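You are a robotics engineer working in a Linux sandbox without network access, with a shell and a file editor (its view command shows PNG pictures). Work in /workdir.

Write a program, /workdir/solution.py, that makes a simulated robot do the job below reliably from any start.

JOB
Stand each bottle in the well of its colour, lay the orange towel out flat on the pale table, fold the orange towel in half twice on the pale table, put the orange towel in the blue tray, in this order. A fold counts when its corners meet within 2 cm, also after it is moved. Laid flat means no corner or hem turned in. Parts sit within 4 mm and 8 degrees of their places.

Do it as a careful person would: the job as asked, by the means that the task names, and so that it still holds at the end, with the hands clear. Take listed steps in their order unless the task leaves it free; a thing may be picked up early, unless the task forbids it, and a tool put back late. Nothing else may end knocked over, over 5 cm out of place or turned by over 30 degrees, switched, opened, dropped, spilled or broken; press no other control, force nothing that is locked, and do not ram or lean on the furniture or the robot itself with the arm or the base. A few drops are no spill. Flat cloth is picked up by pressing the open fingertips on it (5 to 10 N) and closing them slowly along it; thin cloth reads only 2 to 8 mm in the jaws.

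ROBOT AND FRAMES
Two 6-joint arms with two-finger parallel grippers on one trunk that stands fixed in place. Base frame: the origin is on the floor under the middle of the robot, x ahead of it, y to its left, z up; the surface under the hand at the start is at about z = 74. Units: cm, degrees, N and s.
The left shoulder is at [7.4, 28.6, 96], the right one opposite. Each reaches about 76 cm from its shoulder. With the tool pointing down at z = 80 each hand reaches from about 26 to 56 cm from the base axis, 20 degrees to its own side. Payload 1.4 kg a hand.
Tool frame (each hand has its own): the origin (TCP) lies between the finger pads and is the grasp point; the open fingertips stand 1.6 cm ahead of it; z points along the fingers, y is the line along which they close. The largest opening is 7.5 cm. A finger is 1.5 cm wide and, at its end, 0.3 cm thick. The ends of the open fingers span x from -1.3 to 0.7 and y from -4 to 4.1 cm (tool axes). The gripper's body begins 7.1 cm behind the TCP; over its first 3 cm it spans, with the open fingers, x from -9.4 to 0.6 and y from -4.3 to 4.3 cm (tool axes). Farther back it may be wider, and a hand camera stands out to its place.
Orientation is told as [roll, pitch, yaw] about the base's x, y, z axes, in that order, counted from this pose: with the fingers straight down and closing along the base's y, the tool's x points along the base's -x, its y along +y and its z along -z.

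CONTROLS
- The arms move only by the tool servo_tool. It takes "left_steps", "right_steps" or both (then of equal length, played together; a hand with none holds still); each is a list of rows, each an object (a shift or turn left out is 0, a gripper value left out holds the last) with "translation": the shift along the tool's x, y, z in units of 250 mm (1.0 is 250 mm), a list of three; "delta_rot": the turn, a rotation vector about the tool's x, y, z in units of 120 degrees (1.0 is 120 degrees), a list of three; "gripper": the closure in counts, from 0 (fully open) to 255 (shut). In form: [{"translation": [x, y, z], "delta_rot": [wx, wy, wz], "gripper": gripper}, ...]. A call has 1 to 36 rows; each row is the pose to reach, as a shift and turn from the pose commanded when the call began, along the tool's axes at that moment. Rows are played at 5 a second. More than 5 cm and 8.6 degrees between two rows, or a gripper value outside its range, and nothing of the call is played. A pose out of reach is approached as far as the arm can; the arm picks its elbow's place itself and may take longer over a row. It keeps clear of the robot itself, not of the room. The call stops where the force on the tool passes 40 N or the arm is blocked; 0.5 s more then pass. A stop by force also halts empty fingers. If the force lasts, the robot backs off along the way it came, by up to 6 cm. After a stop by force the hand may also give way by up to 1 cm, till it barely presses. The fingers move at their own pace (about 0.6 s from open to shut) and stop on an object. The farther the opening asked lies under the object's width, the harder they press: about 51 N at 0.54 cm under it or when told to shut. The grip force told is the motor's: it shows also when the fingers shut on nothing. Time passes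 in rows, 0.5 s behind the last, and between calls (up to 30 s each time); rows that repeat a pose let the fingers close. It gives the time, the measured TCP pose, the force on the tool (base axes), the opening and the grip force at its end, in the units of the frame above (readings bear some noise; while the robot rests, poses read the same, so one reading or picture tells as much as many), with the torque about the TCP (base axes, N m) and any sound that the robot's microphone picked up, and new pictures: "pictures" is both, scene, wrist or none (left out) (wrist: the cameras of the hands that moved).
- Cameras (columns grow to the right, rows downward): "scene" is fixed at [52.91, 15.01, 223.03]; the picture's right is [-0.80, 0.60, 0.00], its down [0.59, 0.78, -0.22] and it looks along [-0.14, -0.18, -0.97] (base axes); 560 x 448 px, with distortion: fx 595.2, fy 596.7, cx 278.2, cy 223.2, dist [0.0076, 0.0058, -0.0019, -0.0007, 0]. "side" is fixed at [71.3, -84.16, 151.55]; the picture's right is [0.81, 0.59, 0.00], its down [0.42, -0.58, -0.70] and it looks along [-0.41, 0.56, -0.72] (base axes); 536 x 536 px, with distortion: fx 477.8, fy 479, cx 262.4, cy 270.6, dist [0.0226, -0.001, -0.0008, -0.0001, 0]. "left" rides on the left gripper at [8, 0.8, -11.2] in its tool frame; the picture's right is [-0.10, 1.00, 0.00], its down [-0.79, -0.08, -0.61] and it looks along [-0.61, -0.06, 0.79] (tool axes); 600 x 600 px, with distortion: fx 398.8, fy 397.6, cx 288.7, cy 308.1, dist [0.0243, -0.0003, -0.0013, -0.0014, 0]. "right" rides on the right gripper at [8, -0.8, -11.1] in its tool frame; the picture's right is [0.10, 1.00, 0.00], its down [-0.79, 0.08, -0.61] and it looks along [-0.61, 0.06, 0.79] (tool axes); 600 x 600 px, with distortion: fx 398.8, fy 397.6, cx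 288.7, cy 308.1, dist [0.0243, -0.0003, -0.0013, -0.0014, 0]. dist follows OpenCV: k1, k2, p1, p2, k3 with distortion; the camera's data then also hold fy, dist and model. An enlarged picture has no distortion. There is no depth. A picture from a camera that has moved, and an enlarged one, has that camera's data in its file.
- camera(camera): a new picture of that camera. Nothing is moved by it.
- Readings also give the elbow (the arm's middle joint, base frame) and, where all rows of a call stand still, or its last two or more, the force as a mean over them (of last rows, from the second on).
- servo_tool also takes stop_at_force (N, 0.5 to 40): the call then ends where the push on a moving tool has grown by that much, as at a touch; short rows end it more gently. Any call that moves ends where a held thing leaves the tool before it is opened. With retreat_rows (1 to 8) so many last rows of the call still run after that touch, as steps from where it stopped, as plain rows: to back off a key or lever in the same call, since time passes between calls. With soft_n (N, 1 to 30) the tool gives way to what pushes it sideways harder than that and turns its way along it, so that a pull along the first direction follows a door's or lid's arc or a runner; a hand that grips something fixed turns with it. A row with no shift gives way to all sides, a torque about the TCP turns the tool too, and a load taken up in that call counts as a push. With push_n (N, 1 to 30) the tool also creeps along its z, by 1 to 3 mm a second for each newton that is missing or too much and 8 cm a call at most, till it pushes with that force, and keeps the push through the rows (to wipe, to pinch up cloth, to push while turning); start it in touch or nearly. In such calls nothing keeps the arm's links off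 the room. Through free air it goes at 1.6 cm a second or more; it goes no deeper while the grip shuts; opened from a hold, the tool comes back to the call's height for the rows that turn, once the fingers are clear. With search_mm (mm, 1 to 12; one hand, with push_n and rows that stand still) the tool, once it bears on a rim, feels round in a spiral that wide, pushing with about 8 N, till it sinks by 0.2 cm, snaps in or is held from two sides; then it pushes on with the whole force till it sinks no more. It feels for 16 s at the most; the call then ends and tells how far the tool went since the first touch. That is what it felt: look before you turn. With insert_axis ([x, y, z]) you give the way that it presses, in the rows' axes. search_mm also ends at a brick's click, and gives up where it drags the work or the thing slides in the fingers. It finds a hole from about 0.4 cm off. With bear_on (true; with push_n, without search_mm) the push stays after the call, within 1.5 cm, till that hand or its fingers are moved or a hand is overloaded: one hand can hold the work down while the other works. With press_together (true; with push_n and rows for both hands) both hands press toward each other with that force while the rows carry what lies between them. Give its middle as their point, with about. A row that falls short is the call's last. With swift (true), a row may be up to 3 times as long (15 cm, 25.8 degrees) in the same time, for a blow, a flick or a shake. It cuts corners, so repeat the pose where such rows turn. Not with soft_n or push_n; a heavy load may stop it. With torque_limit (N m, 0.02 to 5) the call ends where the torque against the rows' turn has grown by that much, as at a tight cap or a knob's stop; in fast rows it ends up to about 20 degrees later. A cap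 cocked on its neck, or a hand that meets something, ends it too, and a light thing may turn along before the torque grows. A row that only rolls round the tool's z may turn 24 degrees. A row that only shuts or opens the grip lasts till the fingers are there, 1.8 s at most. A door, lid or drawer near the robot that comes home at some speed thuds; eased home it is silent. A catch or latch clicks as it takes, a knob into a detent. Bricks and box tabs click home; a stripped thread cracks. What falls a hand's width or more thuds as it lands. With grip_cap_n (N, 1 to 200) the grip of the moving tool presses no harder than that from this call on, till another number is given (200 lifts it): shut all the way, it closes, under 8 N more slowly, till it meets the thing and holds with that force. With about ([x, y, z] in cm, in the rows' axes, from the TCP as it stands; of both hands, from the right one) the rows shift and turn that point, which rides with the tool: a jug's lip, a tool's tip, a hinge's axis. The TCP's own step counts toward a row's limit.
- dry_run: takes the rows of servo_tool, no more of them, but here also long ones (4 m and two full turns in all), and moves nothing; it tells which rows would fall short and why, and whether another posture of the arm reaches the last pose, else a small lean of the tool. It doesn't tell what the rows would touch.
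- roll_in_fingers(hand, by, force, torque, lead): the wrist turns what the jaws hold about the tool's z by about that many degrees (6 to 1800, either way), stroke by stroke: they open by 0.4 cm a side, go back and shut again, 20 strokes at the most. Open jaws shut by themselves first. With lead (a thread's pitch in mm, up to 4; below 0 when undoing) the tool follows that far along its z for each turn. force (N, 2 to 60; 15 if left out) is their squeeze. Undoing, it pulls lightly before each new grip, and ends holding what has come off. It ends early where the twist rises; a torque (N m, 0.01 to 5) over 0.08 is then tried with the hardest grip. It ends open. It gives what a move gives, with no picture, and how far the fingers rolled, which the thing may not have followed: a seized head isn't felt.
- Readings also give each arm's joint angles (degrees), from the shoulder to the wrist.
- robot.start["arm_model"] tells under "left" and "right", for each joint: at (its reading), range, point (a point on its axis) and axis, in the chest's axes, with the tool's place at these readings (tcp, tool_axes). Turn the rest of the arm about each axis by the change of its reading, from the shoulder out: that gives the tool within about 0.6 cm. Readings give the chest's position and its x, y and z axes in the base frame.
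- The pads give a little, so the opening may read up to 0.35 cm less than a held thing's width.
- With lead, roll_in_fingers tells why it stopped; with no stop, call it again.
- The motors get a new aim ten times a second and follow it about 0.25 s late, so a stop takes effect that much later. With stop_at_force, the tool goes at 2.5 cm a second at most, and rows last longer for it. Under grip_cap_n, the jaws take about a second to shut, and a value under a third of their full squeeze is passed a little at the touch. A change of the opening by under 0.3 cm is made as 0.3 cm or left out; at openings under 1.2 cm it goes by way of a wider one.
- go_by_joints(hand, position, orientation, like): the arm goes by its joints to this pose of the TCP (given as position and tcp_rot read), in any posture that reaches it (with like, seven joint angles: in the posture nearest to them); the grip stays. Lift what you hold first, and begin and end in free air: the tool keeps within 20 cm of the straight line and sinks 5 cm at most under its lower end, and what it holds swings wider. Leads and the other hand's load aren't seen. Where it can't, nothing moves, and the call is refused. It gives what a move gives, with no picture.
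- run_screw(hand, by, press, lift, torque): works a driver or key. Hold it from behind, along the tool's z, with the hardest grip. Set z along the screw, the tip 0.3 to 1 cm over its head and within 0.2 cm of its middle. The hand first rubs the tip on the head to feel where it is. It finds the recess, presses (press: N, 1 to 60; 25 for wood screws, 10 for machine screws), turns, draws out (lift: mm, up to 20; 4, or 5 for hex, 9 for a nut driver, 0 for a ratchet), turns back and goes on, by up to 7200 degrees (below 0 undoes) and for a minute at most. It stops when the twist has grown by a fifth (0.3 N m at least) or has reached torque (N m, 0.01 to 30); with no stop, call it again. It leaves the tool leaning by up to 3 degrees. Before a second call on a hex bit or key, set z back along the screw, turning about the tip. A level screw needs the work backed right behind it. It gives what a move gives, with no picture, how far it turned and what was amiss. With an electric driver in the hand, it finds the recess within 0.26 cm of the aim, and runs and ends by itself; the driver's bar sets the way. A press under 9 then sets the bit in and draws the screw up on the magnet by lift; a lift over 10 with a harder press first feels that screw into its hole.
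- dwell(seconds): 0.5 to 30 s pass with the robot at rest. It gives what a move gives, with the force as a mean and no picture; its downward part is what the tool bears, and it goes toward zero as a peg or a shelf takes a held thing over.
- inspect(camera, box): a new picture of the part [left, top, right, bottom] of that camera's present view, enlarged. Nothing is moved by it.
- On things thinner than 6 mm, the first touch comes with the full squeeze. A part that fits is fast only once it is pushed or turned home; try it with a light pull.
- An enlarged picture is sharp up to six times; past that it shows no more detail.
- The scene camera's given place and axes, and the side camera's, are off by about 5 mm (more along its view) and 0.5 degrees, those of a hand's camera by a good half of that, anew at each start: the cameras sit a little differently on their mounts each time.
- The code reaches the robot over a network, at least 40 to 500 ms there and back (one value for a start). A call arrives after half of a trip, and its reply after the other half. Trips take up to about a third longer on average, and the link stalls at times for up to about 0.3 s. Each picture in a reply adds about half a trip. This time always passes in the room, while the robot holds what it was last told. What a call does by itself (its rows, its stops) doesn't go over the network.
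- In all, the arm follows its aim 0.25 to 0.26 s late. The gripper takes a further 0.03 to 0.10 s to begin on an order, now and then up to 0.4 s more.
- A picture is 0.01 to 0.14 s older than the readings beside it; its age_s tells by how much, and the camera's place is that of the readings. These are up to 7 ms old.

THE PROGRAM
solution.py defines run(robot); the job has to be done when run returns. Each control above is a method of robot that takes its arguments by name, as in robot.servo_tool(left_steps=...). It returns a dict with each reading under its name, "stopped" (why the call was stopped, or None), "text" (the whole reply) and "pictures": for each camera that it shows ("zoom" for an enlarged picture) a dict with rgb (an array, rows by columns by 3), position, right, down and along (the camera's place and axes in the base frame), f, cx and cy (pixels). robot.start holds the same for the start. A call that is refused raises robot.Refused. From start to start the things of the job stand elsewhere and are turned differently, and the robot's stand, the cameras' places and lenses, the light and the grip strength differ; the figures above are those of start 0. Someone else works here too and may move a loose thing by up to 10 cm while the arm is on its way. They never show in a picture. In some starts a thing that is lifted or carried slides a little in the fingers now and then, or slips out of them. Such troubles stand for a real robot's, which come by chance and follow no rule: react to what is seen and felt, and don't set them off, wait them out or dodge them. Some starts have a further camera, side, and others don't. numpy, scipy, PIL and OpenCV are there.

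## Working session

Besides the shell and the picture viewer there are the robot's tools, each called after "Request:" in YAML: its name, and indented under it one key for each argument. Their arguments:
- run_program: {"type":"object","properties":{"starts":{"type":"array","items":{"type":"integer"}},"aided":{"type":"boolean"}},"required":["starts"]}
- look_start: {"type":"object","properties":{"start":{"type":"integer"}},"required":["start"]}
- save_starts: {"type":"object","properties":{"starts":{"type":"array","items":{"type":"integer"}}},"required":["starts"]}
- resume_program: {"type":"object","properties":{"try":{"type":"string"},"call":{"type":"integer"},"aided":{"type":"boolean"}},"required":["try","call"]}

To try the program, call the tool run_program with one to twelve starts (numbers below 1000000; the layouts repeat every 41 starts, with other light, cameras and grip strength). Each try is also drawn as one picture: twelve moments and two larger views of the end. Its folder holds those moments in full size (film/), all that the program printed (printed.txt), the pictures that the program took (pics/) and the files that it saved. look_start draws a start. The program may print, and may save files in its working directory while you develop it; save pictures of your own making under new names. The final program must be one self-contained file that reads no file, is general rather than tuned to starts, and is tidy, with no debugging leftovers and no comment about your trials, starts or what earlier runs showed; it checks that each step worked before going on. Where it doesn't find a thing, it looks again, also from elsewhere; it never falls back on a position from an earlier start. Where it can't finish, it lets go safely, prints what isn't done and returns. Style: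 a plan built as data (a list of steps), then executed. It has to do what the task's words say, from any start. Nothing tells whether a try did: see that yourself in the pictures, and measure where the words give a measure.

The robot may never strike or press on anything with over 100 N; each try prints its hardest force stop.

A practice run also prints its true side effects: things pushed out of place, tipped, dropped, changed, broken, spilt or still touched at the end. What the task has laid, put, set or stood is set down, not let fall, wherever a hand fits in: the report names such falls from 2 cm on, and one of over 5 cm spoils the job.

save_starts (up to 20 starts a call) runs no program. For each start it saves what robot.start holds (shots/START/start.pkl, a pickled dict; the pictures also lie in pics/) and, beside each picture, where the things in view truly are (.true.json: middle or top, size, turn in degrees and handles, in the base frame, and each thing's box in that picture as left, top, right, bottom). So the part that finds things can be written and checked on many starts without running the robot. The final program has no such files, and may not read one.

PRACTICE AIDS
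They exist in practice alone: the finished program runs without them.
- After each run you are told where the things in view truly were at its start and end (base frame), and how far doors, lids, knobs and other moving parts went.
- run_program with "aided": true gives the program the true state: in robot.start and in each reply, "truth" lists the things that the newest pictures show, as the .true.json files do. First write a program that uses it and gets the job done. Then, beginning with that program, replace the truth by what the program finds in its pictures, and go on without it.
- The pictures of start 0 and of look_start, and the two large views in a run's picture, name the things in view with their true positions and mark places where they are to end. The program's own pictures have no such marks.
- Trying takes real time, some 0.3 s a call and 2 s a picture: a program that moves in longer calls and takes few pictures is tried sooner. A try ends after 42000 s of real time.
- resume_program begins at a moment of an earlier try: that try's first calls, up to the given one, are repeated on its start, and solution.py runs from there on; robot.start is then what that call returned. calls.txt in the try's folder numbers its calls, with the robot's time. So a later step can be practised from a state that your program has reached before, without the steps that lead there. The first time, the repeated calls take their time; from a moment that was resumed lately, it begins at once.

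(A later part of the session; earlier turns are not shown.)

Request:
run_program:
  starts: [0,1,3,4,8,9,13,14,2,5,11,16]
  aided: true

```text
start 0: the program ran to its end; ended at 237 s after 108 calls; force stops 0; side effects: drip towel is still touched; picture: runs/066_start0/film.png
truly, at the start (base frame, cm): white bottle holder middle [39.1, 22.4, 76.3], turned -88.0 degrees; green treatment bottle middle [20.4, 13.5, 75.4], turned 95.0 degrees; blue treatment bottle middle [32.5, 32.6, 78.9], turned 27.0 degrees; yellow treatment bottle middle [28.9, 11.7, 78.9], turned -88.0 degrees; purple treatment bottle middle [28.6, 22.1, 78.9], turned -88.0 degrees; red treatment bottle middle [20.2, 16.4, 75.4], turned -82.0 degrees; orange towel middle [33.4, -22.4, 76.4], its own corners [[42.5, -24.1, 74.3], [39.5, -13.2, 74.3], [32.8, -9.0, 74.3], [20.2, -30.2, 74.5]], 28% lying open; pale table top [50.0, -29.2, 74.0], turned 90.0 degrees; towel tray top [32.7, -45.9, 74.4], turned -67.0 degrees; small project board middle [34.1, 22.2, 74.4], turned -88.0 degrees; blue tray middle [32.7, -45.9, 75.7], turned -67.0 degrees
truly, at the end (base frame, cm): white bottle holder middle [39.1, 22.4, 76.3], turned -88.0 degrees; green treatment bottle middle [20.4, 13.5, 75.4], turned 95.0 degrees; blue treatment bottle middle [32.5, 32.6, 78.9], turned 27.0 degrees; yellow treatment bottle middle [28.9, 11.7, 78.9], turned -88.0 degrees; purple treatment bottle middle [28.6, 22.1, 78.9], turned -88.0 degrees; red treatment bottle middle [20.2, 16.4, 75.4], turned -82.0 degrees; orange towel middle [34.5, -3.8, 104.5], its own corners [[33.6, 18.7, 92.0], [35.2, -6.3, 79.1], [34.4, -28.0, 116.8], [36.1, -3.0, 109.2]], 11% lying open; pale table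 top [50.0, -29.2, 74.0], turned 90.0 degrees; towel tray top [32.7, -45.9, 74.4], turned -67.0 degrees
lay the towel out flat: the left hand holds no cloth
capped

start 1: the program ran to its end; ended at 364 s after 198 calls; force stops 0; side effects: none; picture: runs/066_start1/film.png
truly, at the start (base frame, cm): white bottle holder middle [42.2, 18.8, 76.3], turned 99.0 degrees; green treatment bottle middle [22.5, 14.3, 75.4], turned -95.0 degrees; blue treatment bottle middle [33.1, 31.7, 78.9], turned -95.0 degrees; yellow treatment bottle middle [32.4, 14.5, 78.9], turned 77.0 degrees; purple treatment bottle middle [23.4, 23.0, 75.4], turned -79.0 degrees; red treatment bottle middle [32.7, 26.5, 78.9], turned -95.0 degrees; orange towel middle [45.4, -12.2, 76.6], its own corners [[54.3, -11.2, 74.3], [49.4, -0.2, 74.3], [42.5, 0.2, 75.2], [36.4, -21.6, 74.3]], 23% lying open; pale table top [55.0, -29.2, 74.0], turned 90.0 degrees; towel tray top [41.8, -51.8, 74.4], turned -81.0 degrees; small project board middle [37.7, 20.8, 74.4], turned -95.0 degrees
truly, at the end (base frame, cm): white bottle holder middle [42.2, 18.8, 76.3], turned 99.0 degrees; green treatment bottle middle [22.5, 14.3, 75.4], turned -95.0 degrees; blue treatment bottle middle [33.1, 31.7, 78.9], turned -95.0 degrees; yellow treatment bottle middle [32.4, 14.5, 78.9], turned 77.0 degrees; purple treatment bottle middle [23.4, 23.0, 75.4], turned -79.0 degrees; red treatment bottle middle [32.7, 26.5, 78.9], turned -95.0 degrees; orange towel middle [41.8, -51.3, 75.5], its own corners [[31.8, -58.2, 76.4], [33.9, -60.6, 74.7], [32.9, -60.8, 75.1], [32.2, -60.7, 76.1]], 28% lying open; pale table top [55.0, -29.2, 74.0], turned 90.0 degrees; towel tray top [41.8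, -51.8, 74.4], turned -81.0 degrees; blue tray middle [41.8, -51.8, 75.7], turned -81.0 degrees
capped

start 3: the program ran to its end; ended at 465 s after 252 calls; force stops 0; side effects: none; picture: runs/066_start3/film.png
truly, at the start (base frame, cm): white bottle holder middle [40.6, 24.0, 76.3], turned -78.0 degrees; green treatment bottle middle [36.4, 7.2, 78.9], turned 128.0 degrees; blue treatment bottle middle [28.3, 33.6, 75.4], turned -8.0 degrees; yellow treatment bottle middle [28.9, 14.8, 78.9], turned 100.0 degrees; purple treatment bottle middle [42.7, 7.7, 78.9], turned 132.0 degrees; red treatment bottle middle [30.5, 21.4, 78.9], turned -98.0 degrees; orange towel middle [38.9, -24.3, 76.2], its own corners [[48.3, -25.7, 74.3], [42.6, -15.4, 74.3], [36.8, -11.0, 74.3], [25.9, -32.5, 74.5]], 29% lying open; pale table top [55.0, -34.3, 74.0], turned 90.0 degrees; towel tray top [47.6, -54.4, 74.4], turned -116.0 degrees; small project board middle [35.2, 15.5, 74.4], turned -98.0 degrees; blue tray middle [47.6, -54.4, 75.7], turned -116.0 degrees
truly, at the end (base frame, cm): white bottle holder middle [40.6, 24.0, 76.3], turned -78.0 degrees; green treatment bottle middle [36.4, 7.2, 78.9], turned 128.0 degrees; blue treatment bottle middle [28.3, 33.6, 75.4], turned -8.0 degrees; yellow treatment bottle middle [28.9, 14.8, 78.9], turned 100.0 degrees; purple treatment bottle middle [42.7, 7.7, 78.9], turned 132.0 degrees; red treatment bottle middle [30.5, 21.4, 78.9], turned -98.0 degrees; orange towel middle [48.1, -54.4, 75.6], its own corners [[35.1, -58.0, 76.0], [35.1, -57.7, 75.3], [37.7, -58.7, 74.7], [35.9, -54.8, 76.6]], 27% lying open; pale table top [55.0, -34.3, 74.0], turned 90.0 degrees; towel tray top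 [47.6, -54.4, 74.4], turned -116.0 degrees
lay the towel out flat: the towel's corners are out of reach
The job is done.

start 4: the program ran to its end; ended at 435 s after 248 calls; force stops 0; side effects: none; picture: runs/066_start4/film.png
truly, at the start (base frame, cm): white bottle holder middle [44.4, 22.1, 76.3], turned -88.0 degrees; green treatment bottle middle [30.7, 33.8, 78.9], turned -176.0 degrees; blue treatment bottle middle [37.3, 33.7, 78.9], turned 178.0 degrees; yellow treatment bottle middle [25.8, 12.1, 75.4], turned -90.0 degrees; purple treatment bottle middle [25.0, 21.0, 75.4], turned -89.0 degrees; red treatment bottle middle [38.7, 18.8, 78.9], turned 2.0 degrees; orange towel middle [48.8, -18.5, 76.2], its own corners [[57.8, -18.0, 74.3], [49.9, -8.6, 74.3], [44.1, -5.4, 75.5], [37.6, -28.9, 74.5]], 30% lying open; pale table top [55.0, -29.2, 74.0], turned 90.0 degrees; towel tray top [39.5, -53.4, 74.4], turned -112.0 degrees; small project board middle [39.4, 22.0, 74.4], turned -88.0 degrees
truly, at the end (base frame, cm): white bottle holder middle [44.4, 22.1, 76.3], turned -88.0 degrees; green treatment bottle middle [30.7, 33.8, 78.9], turned -176.0 degrees; blue treatment bottle middle [37.3, 33.7, 78.9], turned 178.0 degrees; yellow treatment bottle middle [25.8, 12.1, 75.4], turned -90.0 degrees; purple treatment bottle middle [25.0, 21.0, 75.4], turned -89.0 degrees; red treatment bottle middle [38.7, 18.8, 78.9], turned 2.0 degrees; orange towel middle [39.9, -52.7, 75.7], its own corners [[27.0, -56.3, 75.9], [28.2, -57.4, 75.2], [28.8, -57.5, 74.7], [27.3, -53.6, 76.9]], 27% lying open; pale table top [55.0, -29.2, 74.0], turned 90.0 degrees; towel tray top [39.5, -53.4, 74.4], turned -112.0 degrees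; blue tray middle [39.5, -53.4, 75.7], turned -112.0 degrees
The job is done.

start 8: the program ran to its end; ended at 397 s after 241 calls; force stops 0; side effects: none; picture: runs/066_start8/film.png
truly, at the start (base frame, cm): white bottle holder middle [43.4, 14.4, 76.3], turned -99.0 degrees; green treatment bottle middle [36.2, 22.9, 78.9], turned 105.0 degrees; blue treatment bottle middle [37.6, 31.4, 78.9], turned -88.0 degrees; yellow treatment bottle middle [29.0, 16.8, 78.9], turned -7.0 degrees; purple treatment bottle middle [23.5, 23.7, 75.4], turned 92.0 degrees; red treatment bottle middle [35.4, 15.6, 78.9], turned -86.0 degrees; orange towel middle [44.4, -10.0, 76.3], its own corners [[53.4, -10.1, 74.3], [48.8, 0.3, 74.3], [39.0, 0.8, 79.1], [34.8, -20.7, 74.4]], 28% lying open; pale table top [55.0, -29.2, 74.0], turned 90.0 degrees; towel tray top [39.1, -41.8, 74.4], turned -73.0 degrees; small project board middle [37.0, 21.6, 74.4], turned -96.0 degrees; blue tray middle [39.1, -41.8, 75.7], turned -73.0 degrees
truly, at the end (base frame, cm): white bottle holder middle [43.4, 14.4, 76.3], turned -99.0 degrees; green treatment bottle middle [36.2, 22.9, 78.9], turned 105.0 degrees; blue treatment bottle middle [37.6, 31.4, 78.9], turned -88.0 degrees; yellow treatment bottle middle [29.0, 16.8, 78.9], turned -7.0 degrees; purple treatment bottle middle [23.5, 23.7, 75.4], turned 92.0 degrees; red treatment bottle middle [35.4, 15.6, 78.9], turned -86.0 degrees; orange towel middle [38.7, -40.4, 75.5], its own corners [[29.9, -49.0, 76.5], [32.3, -50.9, 74.7], [31.5, -51.1, 75.3], [31.2, -51.4, 76.7]], 27% lying open; pale table top [55.0, -29.2, 74.0], turned 90.0 degrees; towel tray top [38.9, -41.8, 74.4], turned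 -73.0 degrees; blue tray middle [38.9, -41.8, 75.7], turned -73.0 degrees
lay the towel out flat: the towel's corners are out of reach
The job is done.

start 9: the program ran to its end; ended at 444 s after 228 calls; force stops 0; side effects: none; picture: runs/066_start9/film.png
truly, at the start (base frame, cm): white bottle holder middle [39.9, 16.7, 76.3], turned -88.0 degrees; green treatment bottle middle [29.6, 11.1, 78.9], turned -88.0 degrees; blue treatment bottle middle [25.7, 20.1, 78.9], turned -21.0 degrees; yellow treatment bottle middle [30.8, 3.9, 78.9], turned 156.0 degrees; purple treatment bottle middle [31.0, 19.9, 78.9], turned 99.0 degrees; red treatment bottle middle [20.6, 8.6, 75.4], turned 91.0 degrees; orange towel middle [32.2, -23.2, 76.2], its own corners [[41.1, -23.7, 74.3], [34.7, -13.2, 74.3], [26.4, -10.9, 77.2], [22.1, -33.0, 74.3]], 29% lying open; pale table top [50.0, -34.3, 74.0], turned 90.0 degrees; towel tray top [37.1, -58.0, 74.4], turned -65.0 degrees; small project board middle [34.9, 16.5, 74.4], turned -88.0 degrees; blue tray middle [37.1, -58.0, 75.7], turned -65.0 degrees
truly, at the end (base frame, cm): white bottle holder middle [39.9, 16.7, 76.3], turned -88.0 degrees; green treatment bottle middle [29.6, 11.1, 78.9], turned -88.0 degrees; blue treatment bottle middle [25.7, 20.1, 78.9], turned -21.0 degrees; yellow treatment bottle middle [30.8, 3.9, 78.9], turned 156.0 degrees; purple treatment bottle middle [31.0, 19.9, 78.9], turned 99.0 degrees; red treatment bottle middle [20.6, 8.6, 75.4], turned 91.0 degrees; orange towel middle [37.6, -57.3, 75.6], its own corners [[31.3, -69.2, 76.0], [31.2, -69.1, 75.0], [32.9, -68.2, 74.7], [29.2, -66.1, 76.9]], 28% lying open; pale table top [50.0, -34.3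, 74.0], turned 90.0 degrees; towel tray top [37.1, -58.0, 74.4], turned -65.0 degrees; blue tray middle [37.1, -58.0, 75.7], turned -65.0 degrees; folded teal t-shirt middle [32.9, -96.9, 76.9], turned -89.0 degrees; folded teal t-shirt middle [34.6, -96.4, 74.9], turned -91.0 degrees
The job is done.

start 13: the program ran to its end; ended at 387 s after 233 calls; force stops 2, the hardest at 51 N; side effects: none; picture: runs/066_start13/film.png
truly, at the start (base frame, cm): white bottle holder middle [43.4, 20.4, 76.3], turned -91.0 degrees; green treatment bottle middle [34.6, 20.2, 78.9], turned -92.0 degrees; blue treatment bottle middle [24.7, 17.2, 75.4], turned 82.0 degrees; yellow treatment bottle middle [37.7, 25.5, 78.9], turned -84.0 degrees; purple treatment bottle middle [23.6, 27.2, 75.4], turned 89.0 degrees; red treatment bottle middle [29.8, 32.6, 78.9], turned 13.0 degrees; orange towel middle [43.4, -13.8, 76.3], its own corners [[53.1, -15.5, 74.3], [47.8, -4.5, 74.3], [40.6, -0.3, 75.6], [30.6, -23.1, 74.5]], 30% lying open; pale table top [55.0, -29.2, 74.0], turned 90.0 degrees; towel tray top [39.0, -45.3, 74.4], turned -96.0 degrees; small project board middle [38.4, 20.5, 74.4], turned -91.0 degrees; blue tray middle [39.0, -45.3, 75.7], turned -96.0 degrees
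truly, at the end (base frame, cm): white bottle holder middle [43.4, 20.4, 76.3], turned -91.0 degrees; green treatment bottle middle [34.6, 20.2, 78.9], turned -92.0 degrees; blue treatment bottle middle [24.7, 17.2, 75.4], turned 82.0 degrees; yellow treatment bottle middle [37.7, 25.5, 78.9], turned -84.0 degrees; purple treatment bottle middle [23.6, 27.2, 75.4], turned 89.0 degrees; red treatment bottle middle [29.8, 32.6, 78.9], turned 13.0 degrees; orange towel middle [47.9, -12.3, 75.1], its own corners [[50.9, -21.9, 76.1], [55.6, -22.4, 74.3], [55.4, -22.8, 74.8], [56.3, -22.7, 76.4]], 29% lying open; pale table top [55.0, -29.2, 74.0], turned 90.0 degrees; towel tray top [40.7, -45.8, 74.4], turned -100.0 degrees; small project board middle [38.4, 20.5, 74.4], turned -91.0 degrees; blue tray middle [40.7, -45.8, 75.7], turned -100.0 degrees
lay the towel out flat: the towel's corners are out of reach
fold the towel in half again: a layer of the towel was left behind
fold the towel in half again: stopped in row 3 (right hand): the force on the tool passed its limit at 44 N (the readings are from after the stop); the commanded pose is now the measured one
fold the towel in half again: stopped in row 3 (right hand): the force on the tool passed its limit at 51 N (the readings are from after the stop); the commanded pose is now the measured one
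fold the towel in half again: a layer of the towel was left behind
fold the towel in half again: the right hand holds no cloth
capped

start 14: the program ran to its end; ended at 305 s after 163 calls; force stops 0; side effects: towel tray was pushed out of place; picture: runs/066_start14/film.png
truly, at the start (base frame, cm): white bottle holder middle [42.6, 20.4, 76.3], turned -87.0 degrees; green treatment bottle middle [32.3, 14.6, 78.9], turned -87.0 degrees; blue treatment bottle middle [31.6, 30.2, 78.9], turned -87.0 degrees; yellow treatment bottle middle [29.8, 9.0, 78.9], turned 96.0 degrees; purple treatment bottle middle [29.1, 19.8, 78.9], turned 142.0 degrees; red treatment bottle middle [31.8, 25.0, 78.9], turned -87.0 degrees; orange towel middle [45.4, -13.8, 76.1], its own corners [[54.4, -14.0, 74.3], [48.2, -3.2, 74.3], [39.8, -0.7, 77.1], [34.8, -24.2, 74.4]], 29% lying open; pale table top [55.0, -29.2, 74.0], turned 90.0 degrees; towel tray top [36.6, -40.0, 74.4], turned -95.0 degrees; small project board middle [37.6, 20.1, 74.4], turned -87.0 degrees; blue tray middle [36.6, -40.0, 75.7], turned -95.0 degrees
truly, at the end (base frame, cm): white bottle holder middle [42.6, 20.4, 76.3], turned -87.0 degrees; green treatment bottle middle [32.3, 14.6, 78.9], turned -87.0 degrees; blue treatment bottle middle [31.6, 30.2, 78.9], turned -87.0 degrees; yellow treatment bottle middle [29.8, 9.0, 78.9], turned 96.0 degrees; purple treatment bottle middle [29.1, 19.8, 78.9], turned 142.0 degrees; red treatment bottle middle [31.8, 25.0, 78.9], turned -87.0 degrees; orange towel middle [61.0, -24.3, 75.7], its own corners [[47.7, -15.1, 74.3], [61.4, -1.9, 74.3], [56.1, -30.2, 77.8], [58.2, -33.7, 74.3]], 37% lying open; pale table top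 [55.0, -29.2, 74.0], turned 90.0 degrees; towel tray top [36.3, -46.3, 74.4], turned -94.0 degrees; blue tray middle [36.3, -46.3, 75.7], turned -94.0 degrees; small project board middle [37.6, 20.1, 74.4], turned -87.0 degrees
capped

start 2: the program ran to its end; ended at 368 s after 222 calls; force stops 0; side effects: none; picture: runs/066_start2/film.png
truly, at the start (base frame, cm): white bottle holder middle [46.1, 17.3, 76.3], turned -96.0 degrees; green treatment bottle middle [37.7, 18.7, 78.9], turned -87.0 degrees; blue treatment bottle middle [24.8, 32.8, 75.4], turned -86.0 degrees; yellow treatment bottle middle [38.3, 9.1, 78.9], turned 84.0 degrees; purple treatment bottle middle [25.3, 23.3, 75.4], turned -92.0 degrees; red treatment bottle middle [44.6, 33.3, 78.9], turned -111.0 degrees; orange towel middle [39.8, -19.7, 76.1], its own corners [[49.2, -21.7, 74.3], [44.4, -11.1, 74.3], [38.6, -7.0, 76.5], [25.6, -27.2, 74.5]], 30% lying open; pale table top [55.0, -29.2, 74.0], turned 90.0 degrees; towel tray top [39.4, -49.1, 74.4], turned -108.0 degrees; small project board middle [39.7, 21.2, 74.4], turned -86.0 degrees; blue tray middle [39.4, -49.1, 75.7], turned -108.0 degrees
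truly, at the end (base frame, cm): white bottle holder middle [46.1, 17.3, 76.3], turned -96.0 degrees; green treatment bottle middle [37.7, 18.7, 78.9], turned -87.0 degrees; blue treatment bottle middle [24.8, 32.8, 75.4], turned -86.0 degrees; yellow treatment bottle middle [38.3, 9.1, 78.9], turned 84.0 degrees; purple treatment bottle middle [25.3, 23.3, 75.4], turned -92.0 degrees; red treatment bottle middle [44.6, 33.3, 78.9], turned -111.0 degrees; orange towel middle [44.5, -48.8, 75.7], its own corners [[32.3, -50.9, 76.8], [36.1, -55.3, 74.8], [32.6, -54.8, 74.7], [31.5, -53.1, 76.0]], 28% lying open; pale table top [55.0, -29.2, 74.0], turned 90.0 degrees; towel tray top [42.3, -49.9, 74.4], turned -111.0 degrees; blue tray middle [42.3, -49.9, 75.7], turned -111.0 degrees
lay the towel out flat: the towel's corners are out of reach
fold the towel in half again: stopped in row 3 (right hand): the held thing left the tool; the commanded pose is now the measured one
The job is done.

start 5: the program ran to its end; ended at 427 s after 217 calls; force stops 0; side effects: none; picture: runs/066_start5/film.png
truly, at the start (base frame, cm): white bottle holder middle [46.7, 17.2, 76.3], turned 84.0 degrees; green treatment bottle middle [37.3, 15.7, 78.9], turned -4.0 degrees; blue treatment bottle middle [29.0, 34.2, 78.9], turned 99.0 degrees; yellow treatment bottle middle [23.8, 18.9, 75.4], turned 87.0 degrees; purple treatment bottle middle [32.3, 5.8, 75.4], turned 1.0 degrees; red treatment bottle middle [22.9, 27.0, 75.4], turned -88.0 degrees; orange towel middle [43.9, -14.3, 76.3], its own corners [[53.4, -16.0, 74.3], [47.9, -5.4, 74.3], [41.7, -1.5, 74.3], [32.6, -25.2, 74.4]], 29% lying open; pale table top [55.0, -29.2, 74.0],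 turned 90.0 degrees; towel tray top [40.7, -42.1, 74.4], turned -84.0 degrees; small project board middle [38.2, 22.9, 74.4], turned -89.0 degrees; blue tray middle [40.7, -42.1, 75.7], turned -84.0 degrees
truly, at the end (base frame, cm): white bottle holder middle [46.7, 17.2, 76.3], turned 84.0 degrees; green treatment bottle middle [37.3, 15.7, 78.9], turned -4.0 degrees; blue treatment bottle middle [29.0, 34.2, 78.9], turned 99.0 degrees; yellow treatment bottle middle [23.8, 18.9, 75.4], turned 87.0 degrees; purple treatment bottle middle [32.3, 5.8, 75.4], turned 1.0 degrees; red treatment bottle middle [22.9, 27.0, 75.4], turned -88.0 degrees; orange towel middle [41.8, -42.0, 75.6], its own corners [[32.4, -49.5, 76.5], [36.3, -51.3, 74.7], [32.6, -51.7, 74.7], [32.5, -52.1, 76.3]], 27% lying open; pale table top [55.0, -29.2, 74.0], turned 90.0 degrees; towel tray top [40.8, -43.0, 74.4], turned -84.0 degrees; blue tray middle [40.8, -43.0, 75.7], turned -84.0 degrees
The job is done.

start 11: the program ran to its end; ended at 347 s after 197 calls; force stops 0; side effects: none; picture: runs/066_start11/film.png
truly, at the start (base frame, cm): white bottle holder middle [42.6, 19.4, 76.3], turned -87.0 degrees; green treatment bottle middle [28.9, 15.6, 78.9], turned -141.0 degrees; blue treatment bottle middle [31.6, 30.8, 78.9], turned 25.0 degrees; yellow treatment bottle middle [32.7, 8.4, 78.9], turned -87.0 degrees; purple treatment bottle middle [36.7, 17.8, 78.9], turned 15.0 degrees; red treatment bottle middle [30.2, 23.9, 78.9], turned 21.0 degrees; orange towel middle [38.7, -17.5, 76.5], its own corners [[47.2, -16.7, 74.3], [39.1, -7.1, 74.3], [38.0, -8.1, 76.3], [30.3, -28.1, 74.3]], 23% lying open; pale table top [55.0, -29.2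, 74.0], turned 90.0 degrees; towel tray top [48.2, -51.1, 74.4], turned -78.0 degrees; small project board middle [37.6, 19.1, 74.4], turned -87.0 degrees
truly, at the end (base frame, cm): white bottle holder middle [42.6, 19.4, 76.3], turned -87.0 degrees; green treatment bottle middle [28.9, 15.6, 78.9], turned -141.0 degrees; blue treatment bottle middle [31.6, 30.8, 78.9], turned 25.0 degrees; yellow treatment bottle middle [32.7, 8.4, 78.9], turned -87.0 degrees; purple treatment bottle middle [36.7, 17.8, 78.9], turned 15.0 degrees; red treatment bottle middle [30.2, 23.9, 78.9], turned 21.0 degrees; orange towel middle [49.1, -50.6, 75.5], its own corners [[39.9, -58.1, 76.5], [40.2, -59.7, 74.7], [40.1, -60.1, 75.3], [40.2, -60.0, 76.6]], 27% lying open; pale table top [55.0, -29.2, 74.0], turned 90.0 degrees; towel tray top [48.2, -51.1, 74.4], turned -78.0 degrees
The job is done.

start 16: the program ran to its end; ended at 438 s after 211 calls; force stops 0; side effects: none; picture: runs/066_start16/film.png
truly, at the start (base frame, cm): white bottle holder middle [44.4, 27.6, 76.3], turned -96.0 degrees; green treatment bottle middle [24.9, 21.9, 75.4], turned 84.0 degrees; blue treatment bottle middle [36.9, 38.2, 78.9], turned 95.0 degrees; yellow treatment bottle middle [36.0, 11.4, 75.4], turned -6.0 degrees; purple treatment bottle middle [25.0, 33.1, 75.4], turned -97.0 degrees; red treatment bottle middle [35.9, 27.7, 78.9], turned -109.0 degrees; orange towel middle [43.4, -6.2, 76.3], its own corners [[52.8, -7.5, 74.3], [47.9, 3.2, 74.3], [41.2, 6.9, 74.3], [31.7, -15.5, 74.4]], 29% lying open; pale table top [55.0, -24.2, 74.0], turned 90.0 degrees; towel tray top [44.2, -51.7, 74.4], turned -94.0 degrees; small project board middle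 [39.5, 28.2, 74.4], turned -96.0 degrees
truly, at the end (base frame, cm): white bottle holder middle [44.4, 27.6, 76.3], turned -96.0 degrees; green treatment bottle middle [24.9, 21.9, 75.4], turned 84.0 degrees; blue treatment bottle middle [36.9, 38.2, 78.9], turned 95.0 degrees; yellow treatment bottle middle [36.0, 11.4, 75.4], turned -6.0 degrees; purple treatment bottle middle [25.0, 33.1, 75.4], turned -97.0 degrees; red treatment bottle middle [35.9, 27.7, 78.9], turned -109.0 degrees; orange towel middle [49.3, -14.4, 75.2], its own corners [[55.8, -24.2, 76.8], [56.4, -24.5, 74.5], [57.0, -24.7, 75.1], [57.2, -24.2, 76.4]], 26% lying open; pale table top [55.0, -24.2, 74.0], turned 90.0 degrees; towel tray top [44.2, -51.7, 74.4], turned -94.0 degrees; blue tray middle [44.2, -51.7, 75.7], turned -94.0 degrees; small project board middle [39.5, 28.2, 74.4], turned -96.0 degrees
capped
```

```bash
cd /workdir; cat dev/g.py; python3 dev/g.py 066; python3 dev/f8.py 066
```

```text
#!/usr/bin/env python3
# g.py RUNPREFIX: true corners, relative to the lowest, in the frame of the towel's own sides (a = out over the hems, b = out over the fold-2 open side)
import sys,os,glob;sys.path.insert(0,'/workdir/dev');os.chdir('/tmp')
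from v import *
from sol import *
def row(t):
    c=np.array(t['own_corners']);o=np.array(t['corners']);m=np.array(t['centre'])
    if not 0.2<t['lies_open']<0.6: return
    e=np.roll(o,-1,0)-o;e[:,2]=0
    ang=np.degrees(np.angle(np.sum(np.exp(4j*np.radians(bearing(e))))))/4
    dirs=heading(ang+90*np.arange(4));mid=c.mean(0)-m;mid[2]=0
    a=dirs[(dirs@mid).argmax()];b=np.cross(UP,a)
    f=lambda p,q:'(%5.1f %5.1f z%4.1f)'%((p-q)@a,(p-q)@b,p[2]-q[2])
    if t['lies_open']>0.4:
        P=sorted([sorted([c[0],c[3]],key=lambda p:p[2]),sorted([c[1],c[2]],key=lambda p:p[2])],key=lambda p:-p[0]@b)
        return 'half L '+f(P[0][1],P[0][0])+' R '+f(P[1][1],P[1][0])
    k=c[:,2].argmin();order=[k,3-k,(3-k)^1,k^1]
    d=lambda i,j:norm((c[order[i]]-c[order[j]])[:2])
    return 'quart '+' '.join(f(c[i],c[k]) for i in order[1:])+'  pairs 12 %.1f 34 %.1f 23 %.1f 14 %.1f | 13 %.1f 24 %.1f'%(d(0,1),d(2,3),d(1,2),d(0,3),d(0,2),d(1,3))
for d in sorted(glob.glob('/workdir/runs/'+sys.argv[1]+'*')):
    r=os.path.basename(d);print(r);last=None
    if not os.path.exists(d+'/views.pkl'): continue
    for v in views(r):
        t=v.truth.get('orange towel')
        if t and v.name=='scene' and min(v.openings.values())>3:
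            s=row(t)
            if s and s!=last: print('  ',v.n,s)
            last=s
066_start0
   3 quart (-10.8  20.4 z 0.2) ( 12.6  12.8 z 0.0) ( 10.0   5.3 z 0.0)  pairs 12 23.1 34 7.9 23 24.7 14 11.3 | 13 17.9 24 25.7
   36 quart (-11.4  20.9 z 0.2) ( 11.6  14.1 z 0.0) (  9.7   6.3 z 0.0)  pairs 12 23.8 34 8.0 23 23.9 14 11.5 | 13 18.2 24 25.6
066_start1
   3 quart (-11.0  17.5 z 0.0) ( 11.0  12.2 z 0.9) ( 10.8   5.3 z 0.0)  pairs 12 20.7 34 6.9 23 22.6 14 12.0 | 13 16.4 24 25.0
   121 half L (  0.4   0.3 z 0.8) R ( -0.8  -0.6 z 0.1)
   130 half L (  0.4   0.3 z 0.9) R (  0.6   0.5 z 0.3)
   154 quart (  0.3   0.4 z 0.6) (  0.2   0.4 z 1.6) ( -0.3  -1.3 z 2.0)  pairs 12 0.5 34 1.8 23 0.1 14 1.3 | 13 0.4 24 1.8
   197 quart (  1.0   0.0 z 0.4) (  1.7  -0.2 z 1.4) (  1.6  -2.8 z 1.7)  pairs 12 1.0 34 2.5 23 0.7 14 3.2 | 13 1.7 24 2.8
066_start11
   3 quart (  0.3  20.4 z 0.0) ( 12.3   2.6 z 2.0) ( 12.5   1.2 z 0.0)  pairs 12 20.4 34 1.5 23 21.4 14 12.6 | 13 12.6 24 22.8
   122 half L (  0.4   0.5 z 0.7) R (  0.9   0.7 z 0.0)
   131 half L (  0.4   0.4 z 0.7) R ( -0.7  -0.7 z 0.1)
   155 quart (  0.2   0.5 z 0.6) ( -0.4   0.4 z 1.9) ( -0.8  -0.8 z 2.2)  pairs 12 0.5 34 1.3 23 0.6 14 1.1 | 13 0.6 24 1.6
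   196 quart (  0.2   0.4 z 0.6) (  0.1   0.3 z 1.9) ( -0.0  -1.6 z 1.8)  pairs 12 0.4 34 1.9 23 0.1 14 1.6 | 13 0.3 24 2.0
066_start13
   3 quart (-10.6  21.3 z 0.2) ( 13.4  14.4 z 1.3) ( 10.2   6.7 z 0.0)  pairs 12 23.7 34 8.3 23 24.9 14 12.2 | 13 19.7 24 25.3
   131 half L (  0.4  -0.1 z 0.7) R (  1.0  -0.0 z 0.4)
   140 half L (  0.4  -0.2 z 0.6) R (  0.7  -0.0 z 0.4)
   156 half L (  0.3  -0.1 z 0.6) R ( -1.8  -0.3 z 0.1)
   176 half L (  0.3  -0.2 z 0.6) R ( -1.7  -0.3 z 0.1)
   192 half L (  0.4  -0.1 z 0.6) R (  1.8   0.1 z 0.0)
   208 half L (  0.4  -0.2 z 0.7) R (  0.8  -0.2 z 0.6)
   232 quart (  0.4  -0.2 z 0.5) (  0.3   0.7 z 2.1) ( -0.5  -4.7 z 1.8)  pairs 12 0.4 34 5.5 23 0.9 14 4.7 | 13 0.8 24 4.6
066_start14
   3 quart ( -3.9  21.8 z 0.1) ( 17.1  10.0 z 2.8) ( 12.2   2.7 z 0.0)  pairs 12 22.1 34 8.8 23 24.0 14 12.5 | 13 19.7 24 24.9
   93 quart (  6.4   0.2 z 0.1) ( 25.4   9.2 z 0.1) ( -0.3  -7.3 z 0.6)  pairs 12 6.4 34 30.5 23 21.0 14 7.3 | 13 27.0 24 10.1
   162 quart (-21.1  -3.0 z 0.0) (-17.1  -2.3 z 3.5) (  7.3 -17.6 z 0.0)  pairs 12 21.4 34 28.8 23 4.1 14 19.0 | 13 17.3 24 32.0
066_start16
   3 quart (-10.0  20.2 z 0.1) ( 13.2  12.9 z 0.0) ( 10.2   5.9 z 0.0)  pairs 12 22.6 34 7.7 23 24.3 14 11.8 | 13 18.5 24 24.7
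   61 quart (  8.2  -4.2 z 0.0) ( 28.8   4.7 z 3.3) (  1.1  15.7 z 0.0)  pairs 12 9.2 34 29.8 23 22.4 14 15.7 | 13 29.2 24 21.1
   177 half L (  0.3   0.6 z 0.7) R (  0.7   0.5 z 0.2)
   186 half L (  0.3   0.7 z 0.8) R (  0.6   0.5 z 0.4)
   210 quart (  0.2   0.6 z 0.6) ( -0.3   0.8 z 1.9) ( -0.3  -0.6 z 2.3)  pairs 12 0.6 34 1.4 23 0.5 14 0.7 | 13 0.9 24 1.3
066_start2
   3 quart (-10.0  22.1 z 0.2) ( 12.3  13.3 z 2.2) (  9.5   6.8 z 0.0)  pairs 12 24.2 34 7.1 23 24.0 14 11.6 | 13 18.1 24 24.8
   133 half L (  0.4   0.6 z 0.6) R (  0.6   0.6 z 0.1)
   142 half L (  0.4   0.4 z 0.6) R (  0.5   0.4 z 0.7)
   156 half L (  0.3   0.5 z 0.6) R (  0.6   0.2 z 0.5)
   180 quart (  0.3   0.5 z 0.6) ( -0.1   0.8 z 2.0) ( -1.4  -0.9 z 2.3)  pairs 12 0.6 34 2.1 23 0.5 14 1.7 | 13 0.8 24 2.2
   221 quart ( -3.5  -0.1 z 0.1) (  0.9  -3.8 z 2.1) (  1.4  -1.5 z 1.3)  pairs 12 3.5 34 2.3 23 5.8 14 2.0 | 13 3.9 24 5.1
066_start3
   3 quart ( 11.4  20.5 z 0.2) ( 18.5  -2.6 z 0.0) ( 11.3  -3.4 z 0.0)  pairs 12 23.4 34 7.3 23 24.1 14 11.8 | 13 18.7 24 23.9
   177 half L (  0.8  -0.3 z 1.5) R (  0.7   0.0 z 0.8)
   186 half L (  0.7  -0.4 z 1.5) R (  0.7   0.1 z 0.8)
   210 quart (  0.7  -0.2 z 1.3) (  0.1   0.3 z 1.6) ( -0.4  -1.8 z 2.2)  pairs 12 0.8 34 2.2 23 0.8 14 1.8 | 13 0.3 24 2.0
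   251 quart (  2.8   0.0 z 0.6) (  2.7   0.3 z 1.3) (  3.1  -3.0 z 1.9)  pairs 12 2.8 34 3.3 23 0.3 14 4.3 | 13 2.7 24 3.0
066_start4
   3 quart ( 12.9  19.0 z 0.2) ( 18.0  -4.9 z 1.2) ( 11.3  -4.7 z 0.0)  pairs 12 23.0 34 6.6 23 24.4 14 12.3 | 13 18.6 24 23.7
   74 half L (-12.9   0.1 z 1.7) R (-30.6  -3.2 z 1.2)
   173 half L ( -0.5   0.4 z 0.4) R (  0.8   0.4 z 0.7)
   182 half L ( -0.4   0.3 z 0.5) R (  0.8   0.5 z 0.6)
   206 quart ( -0.4   0.3 z 0.5) (  0.0   0.0 z 2.0) ( -0.1  -2.1 z 2.6)  pairs 12 0.5 34 2.1 23 0.5 14 2.1 | 13 0.0 24 2.4
   247 quart (  0.6   0.1 z 0.5) (  2.1  -0.5 z 1.2) (  2.7  -3.2 z 2.2)  pairs 12 0.6 34 2.7 23 1.6 14 4.2 | 13 2.2 24 3.9
066_start5
   3 quart (-10.0  20.4 z 0.1) ( 14.0  12.3 z 0.0) ( 10.4   5.9 z 0.0)  pairs 12 22.7 34 7.3 23 25.4 14 11.9 | 13 18.6 24 25.0
   132 half L (  0.6   0.6 z 0.5) R (  1.0   0.8 z 0.3)
   141 half L (  0.7   0.5 z 0.5) R (  0.9   0.8 z 0.3)
   165 quart (  0.6   0.5 z 0.5) ( -0.3   1.8 z 2.2) ( -1.4  -0.3 z 2.2)  pairs 12 0.8 34 2.4 23 1.6 14 1.5 | 13 1.8 24 2.2
   207 quart (  3.7  -0.5 z 0.0) (  3.8  -0.2 z 1.6) (  3.3  -2.8 z 1.8)  pairs 12 3.7 34 2.6 23 0.3 14 4.3 | 13 3.8 24 2.3
   216 quart (  3.7  -0.6 z 0.0) (  3.9  -0.2 z 1.6) (  3.3  -2.8 z 1.8)  pairs 12 3.7 34 2.6 23 0.4 14 4.3 | 13 3.9 24 2.2
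066_start8
   3 quart ( -7.1  20.2 z 0.1) ( 13.3  12.2 z 4.8) ( 11.1   2.6 z 0.0)  pairs 12 21.4 34 9.8 23 21.9 14 11.4 | 13 18.1 24 25.2
   154 half L (  0.6   0.1 z 0.5) R (  0.4   0.1 z 0.5)
   163 half L (  0.6  -0.0 z 0.5) R (  0.1   0.1 z 0.6)
   187 quart (  0.5   0.1 z 0.6) (  0.6   0.4 z 2.2) (  0.5  -1.4 z 2.0)  pairs 12 0.5 34 1.8 23 0.3 14 1.5 | 13 0.7 24 1.5
   231 quart (  0.9  -0.0 z 0.6) (  1.2   0.1 z 2.0) (  1.6  -2.6 z 1.8)  pairs 12 0.9 34 2.7 23 0.4 14 3.0 | 13 1.3 24 2.6
   240 quart (  0.8  -0.1 z 0.6) (  1.2   0.1 z 2.0) (  1.5  -2.6 z 1.8)  pairs 12 0.8 34 2.7 23 0.4 14 3.1 | 13 1.2 24 2.6
066_start9
   3 quart ( -2.4  21.0 z 0.0) ( 17.0   9.6 z 2.9) ( 12.0   2.5 z 0.0)  pairs 12 21.2 34 8.6 23 22.5 14 12.3 | 13 19.5 24 23.5
   59 quart ( 20.1   6.8 z 2.7) ( -0.4  -8.7 z 3.7) ( -3.8   4.3 z 0.0)  pairs 12 21.2 34 13.5 23 25.7 14 5.7 | 13 8.7 24 24.0
   152 half L (  0.7   0.2 z 0.9) R (  0.5   0.3 z 0.4)
   161 half L (  0.6   0.2 z 0.9) R (  0.5   0.2 z 0.4)
   185 quart (  0.6   0.2 z 0.6) (  0.2   0.6 z 1.6) ( -0.3  -1.5 z 3.3)  pairs 12 0.6 34 2.2 23 0.6 14 1.5 | 13 0.6 24 1.9
   227 quart (  1.9   0.1 z 0.3) (  1.9   0.2 z 1.3) (  2.4  -3.5 z 2.2)  pairs 12 1.9 34 3.7 23 0.1 14 4.3 | 13 1.9 24 3.6
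066_start0 ! r50(2.4D) span33.0 r50(2.3D) span34.5
066_start1 r50(1.9D) span25.9 SHAKE1076 DRAW_1344 FLAT@197s
066_start11 r49(1.3D) span24.5 SHAKE971 DRAW_1346 FLAT@186s
066_start13 r50(1.3D) span26.2 SHAKE1079 ! DRAW_1338 FLAT@202s ! ! ! ! !
066_start14 r46(1.6D) r45(1.6D) r43(1.6D) l51(0.7D) ! l51(0.6D) span23.3 SHAKE477
066_start16 r29(9.7D) l48(1.6D) ! l49(1.9D) span22.6 SHAKE895 DRAW_1347 FLAT@332s
066_start2 r50(2.6D) span26.4 SHAKE1022 ! DRAW_1348 FLAT@194s !
066_start3 r50(1.6D) span25.2 SHAKE1028 DRAW_1322 SHAKE871 ! DRAW_1331 FLAT@298s
066_start4 r45(1.4D) span23.5 SHAKE781 l52(1.3D) span26.0 SHAKE1128 DRAW_1336 FLAT@285s
066_start5 r49(2.1D) span26.2 SHAKE1046 DRAW_1343 FLAT@226s
066_start8 r47(3.2D) span26.0 SHAKE940 ! DRAW_1332 FLAT@231s
066_start9 r41(5.2D) l51(2.3D) span23.2 SHAKE842 DRAW_1336 FLAT@272s
```

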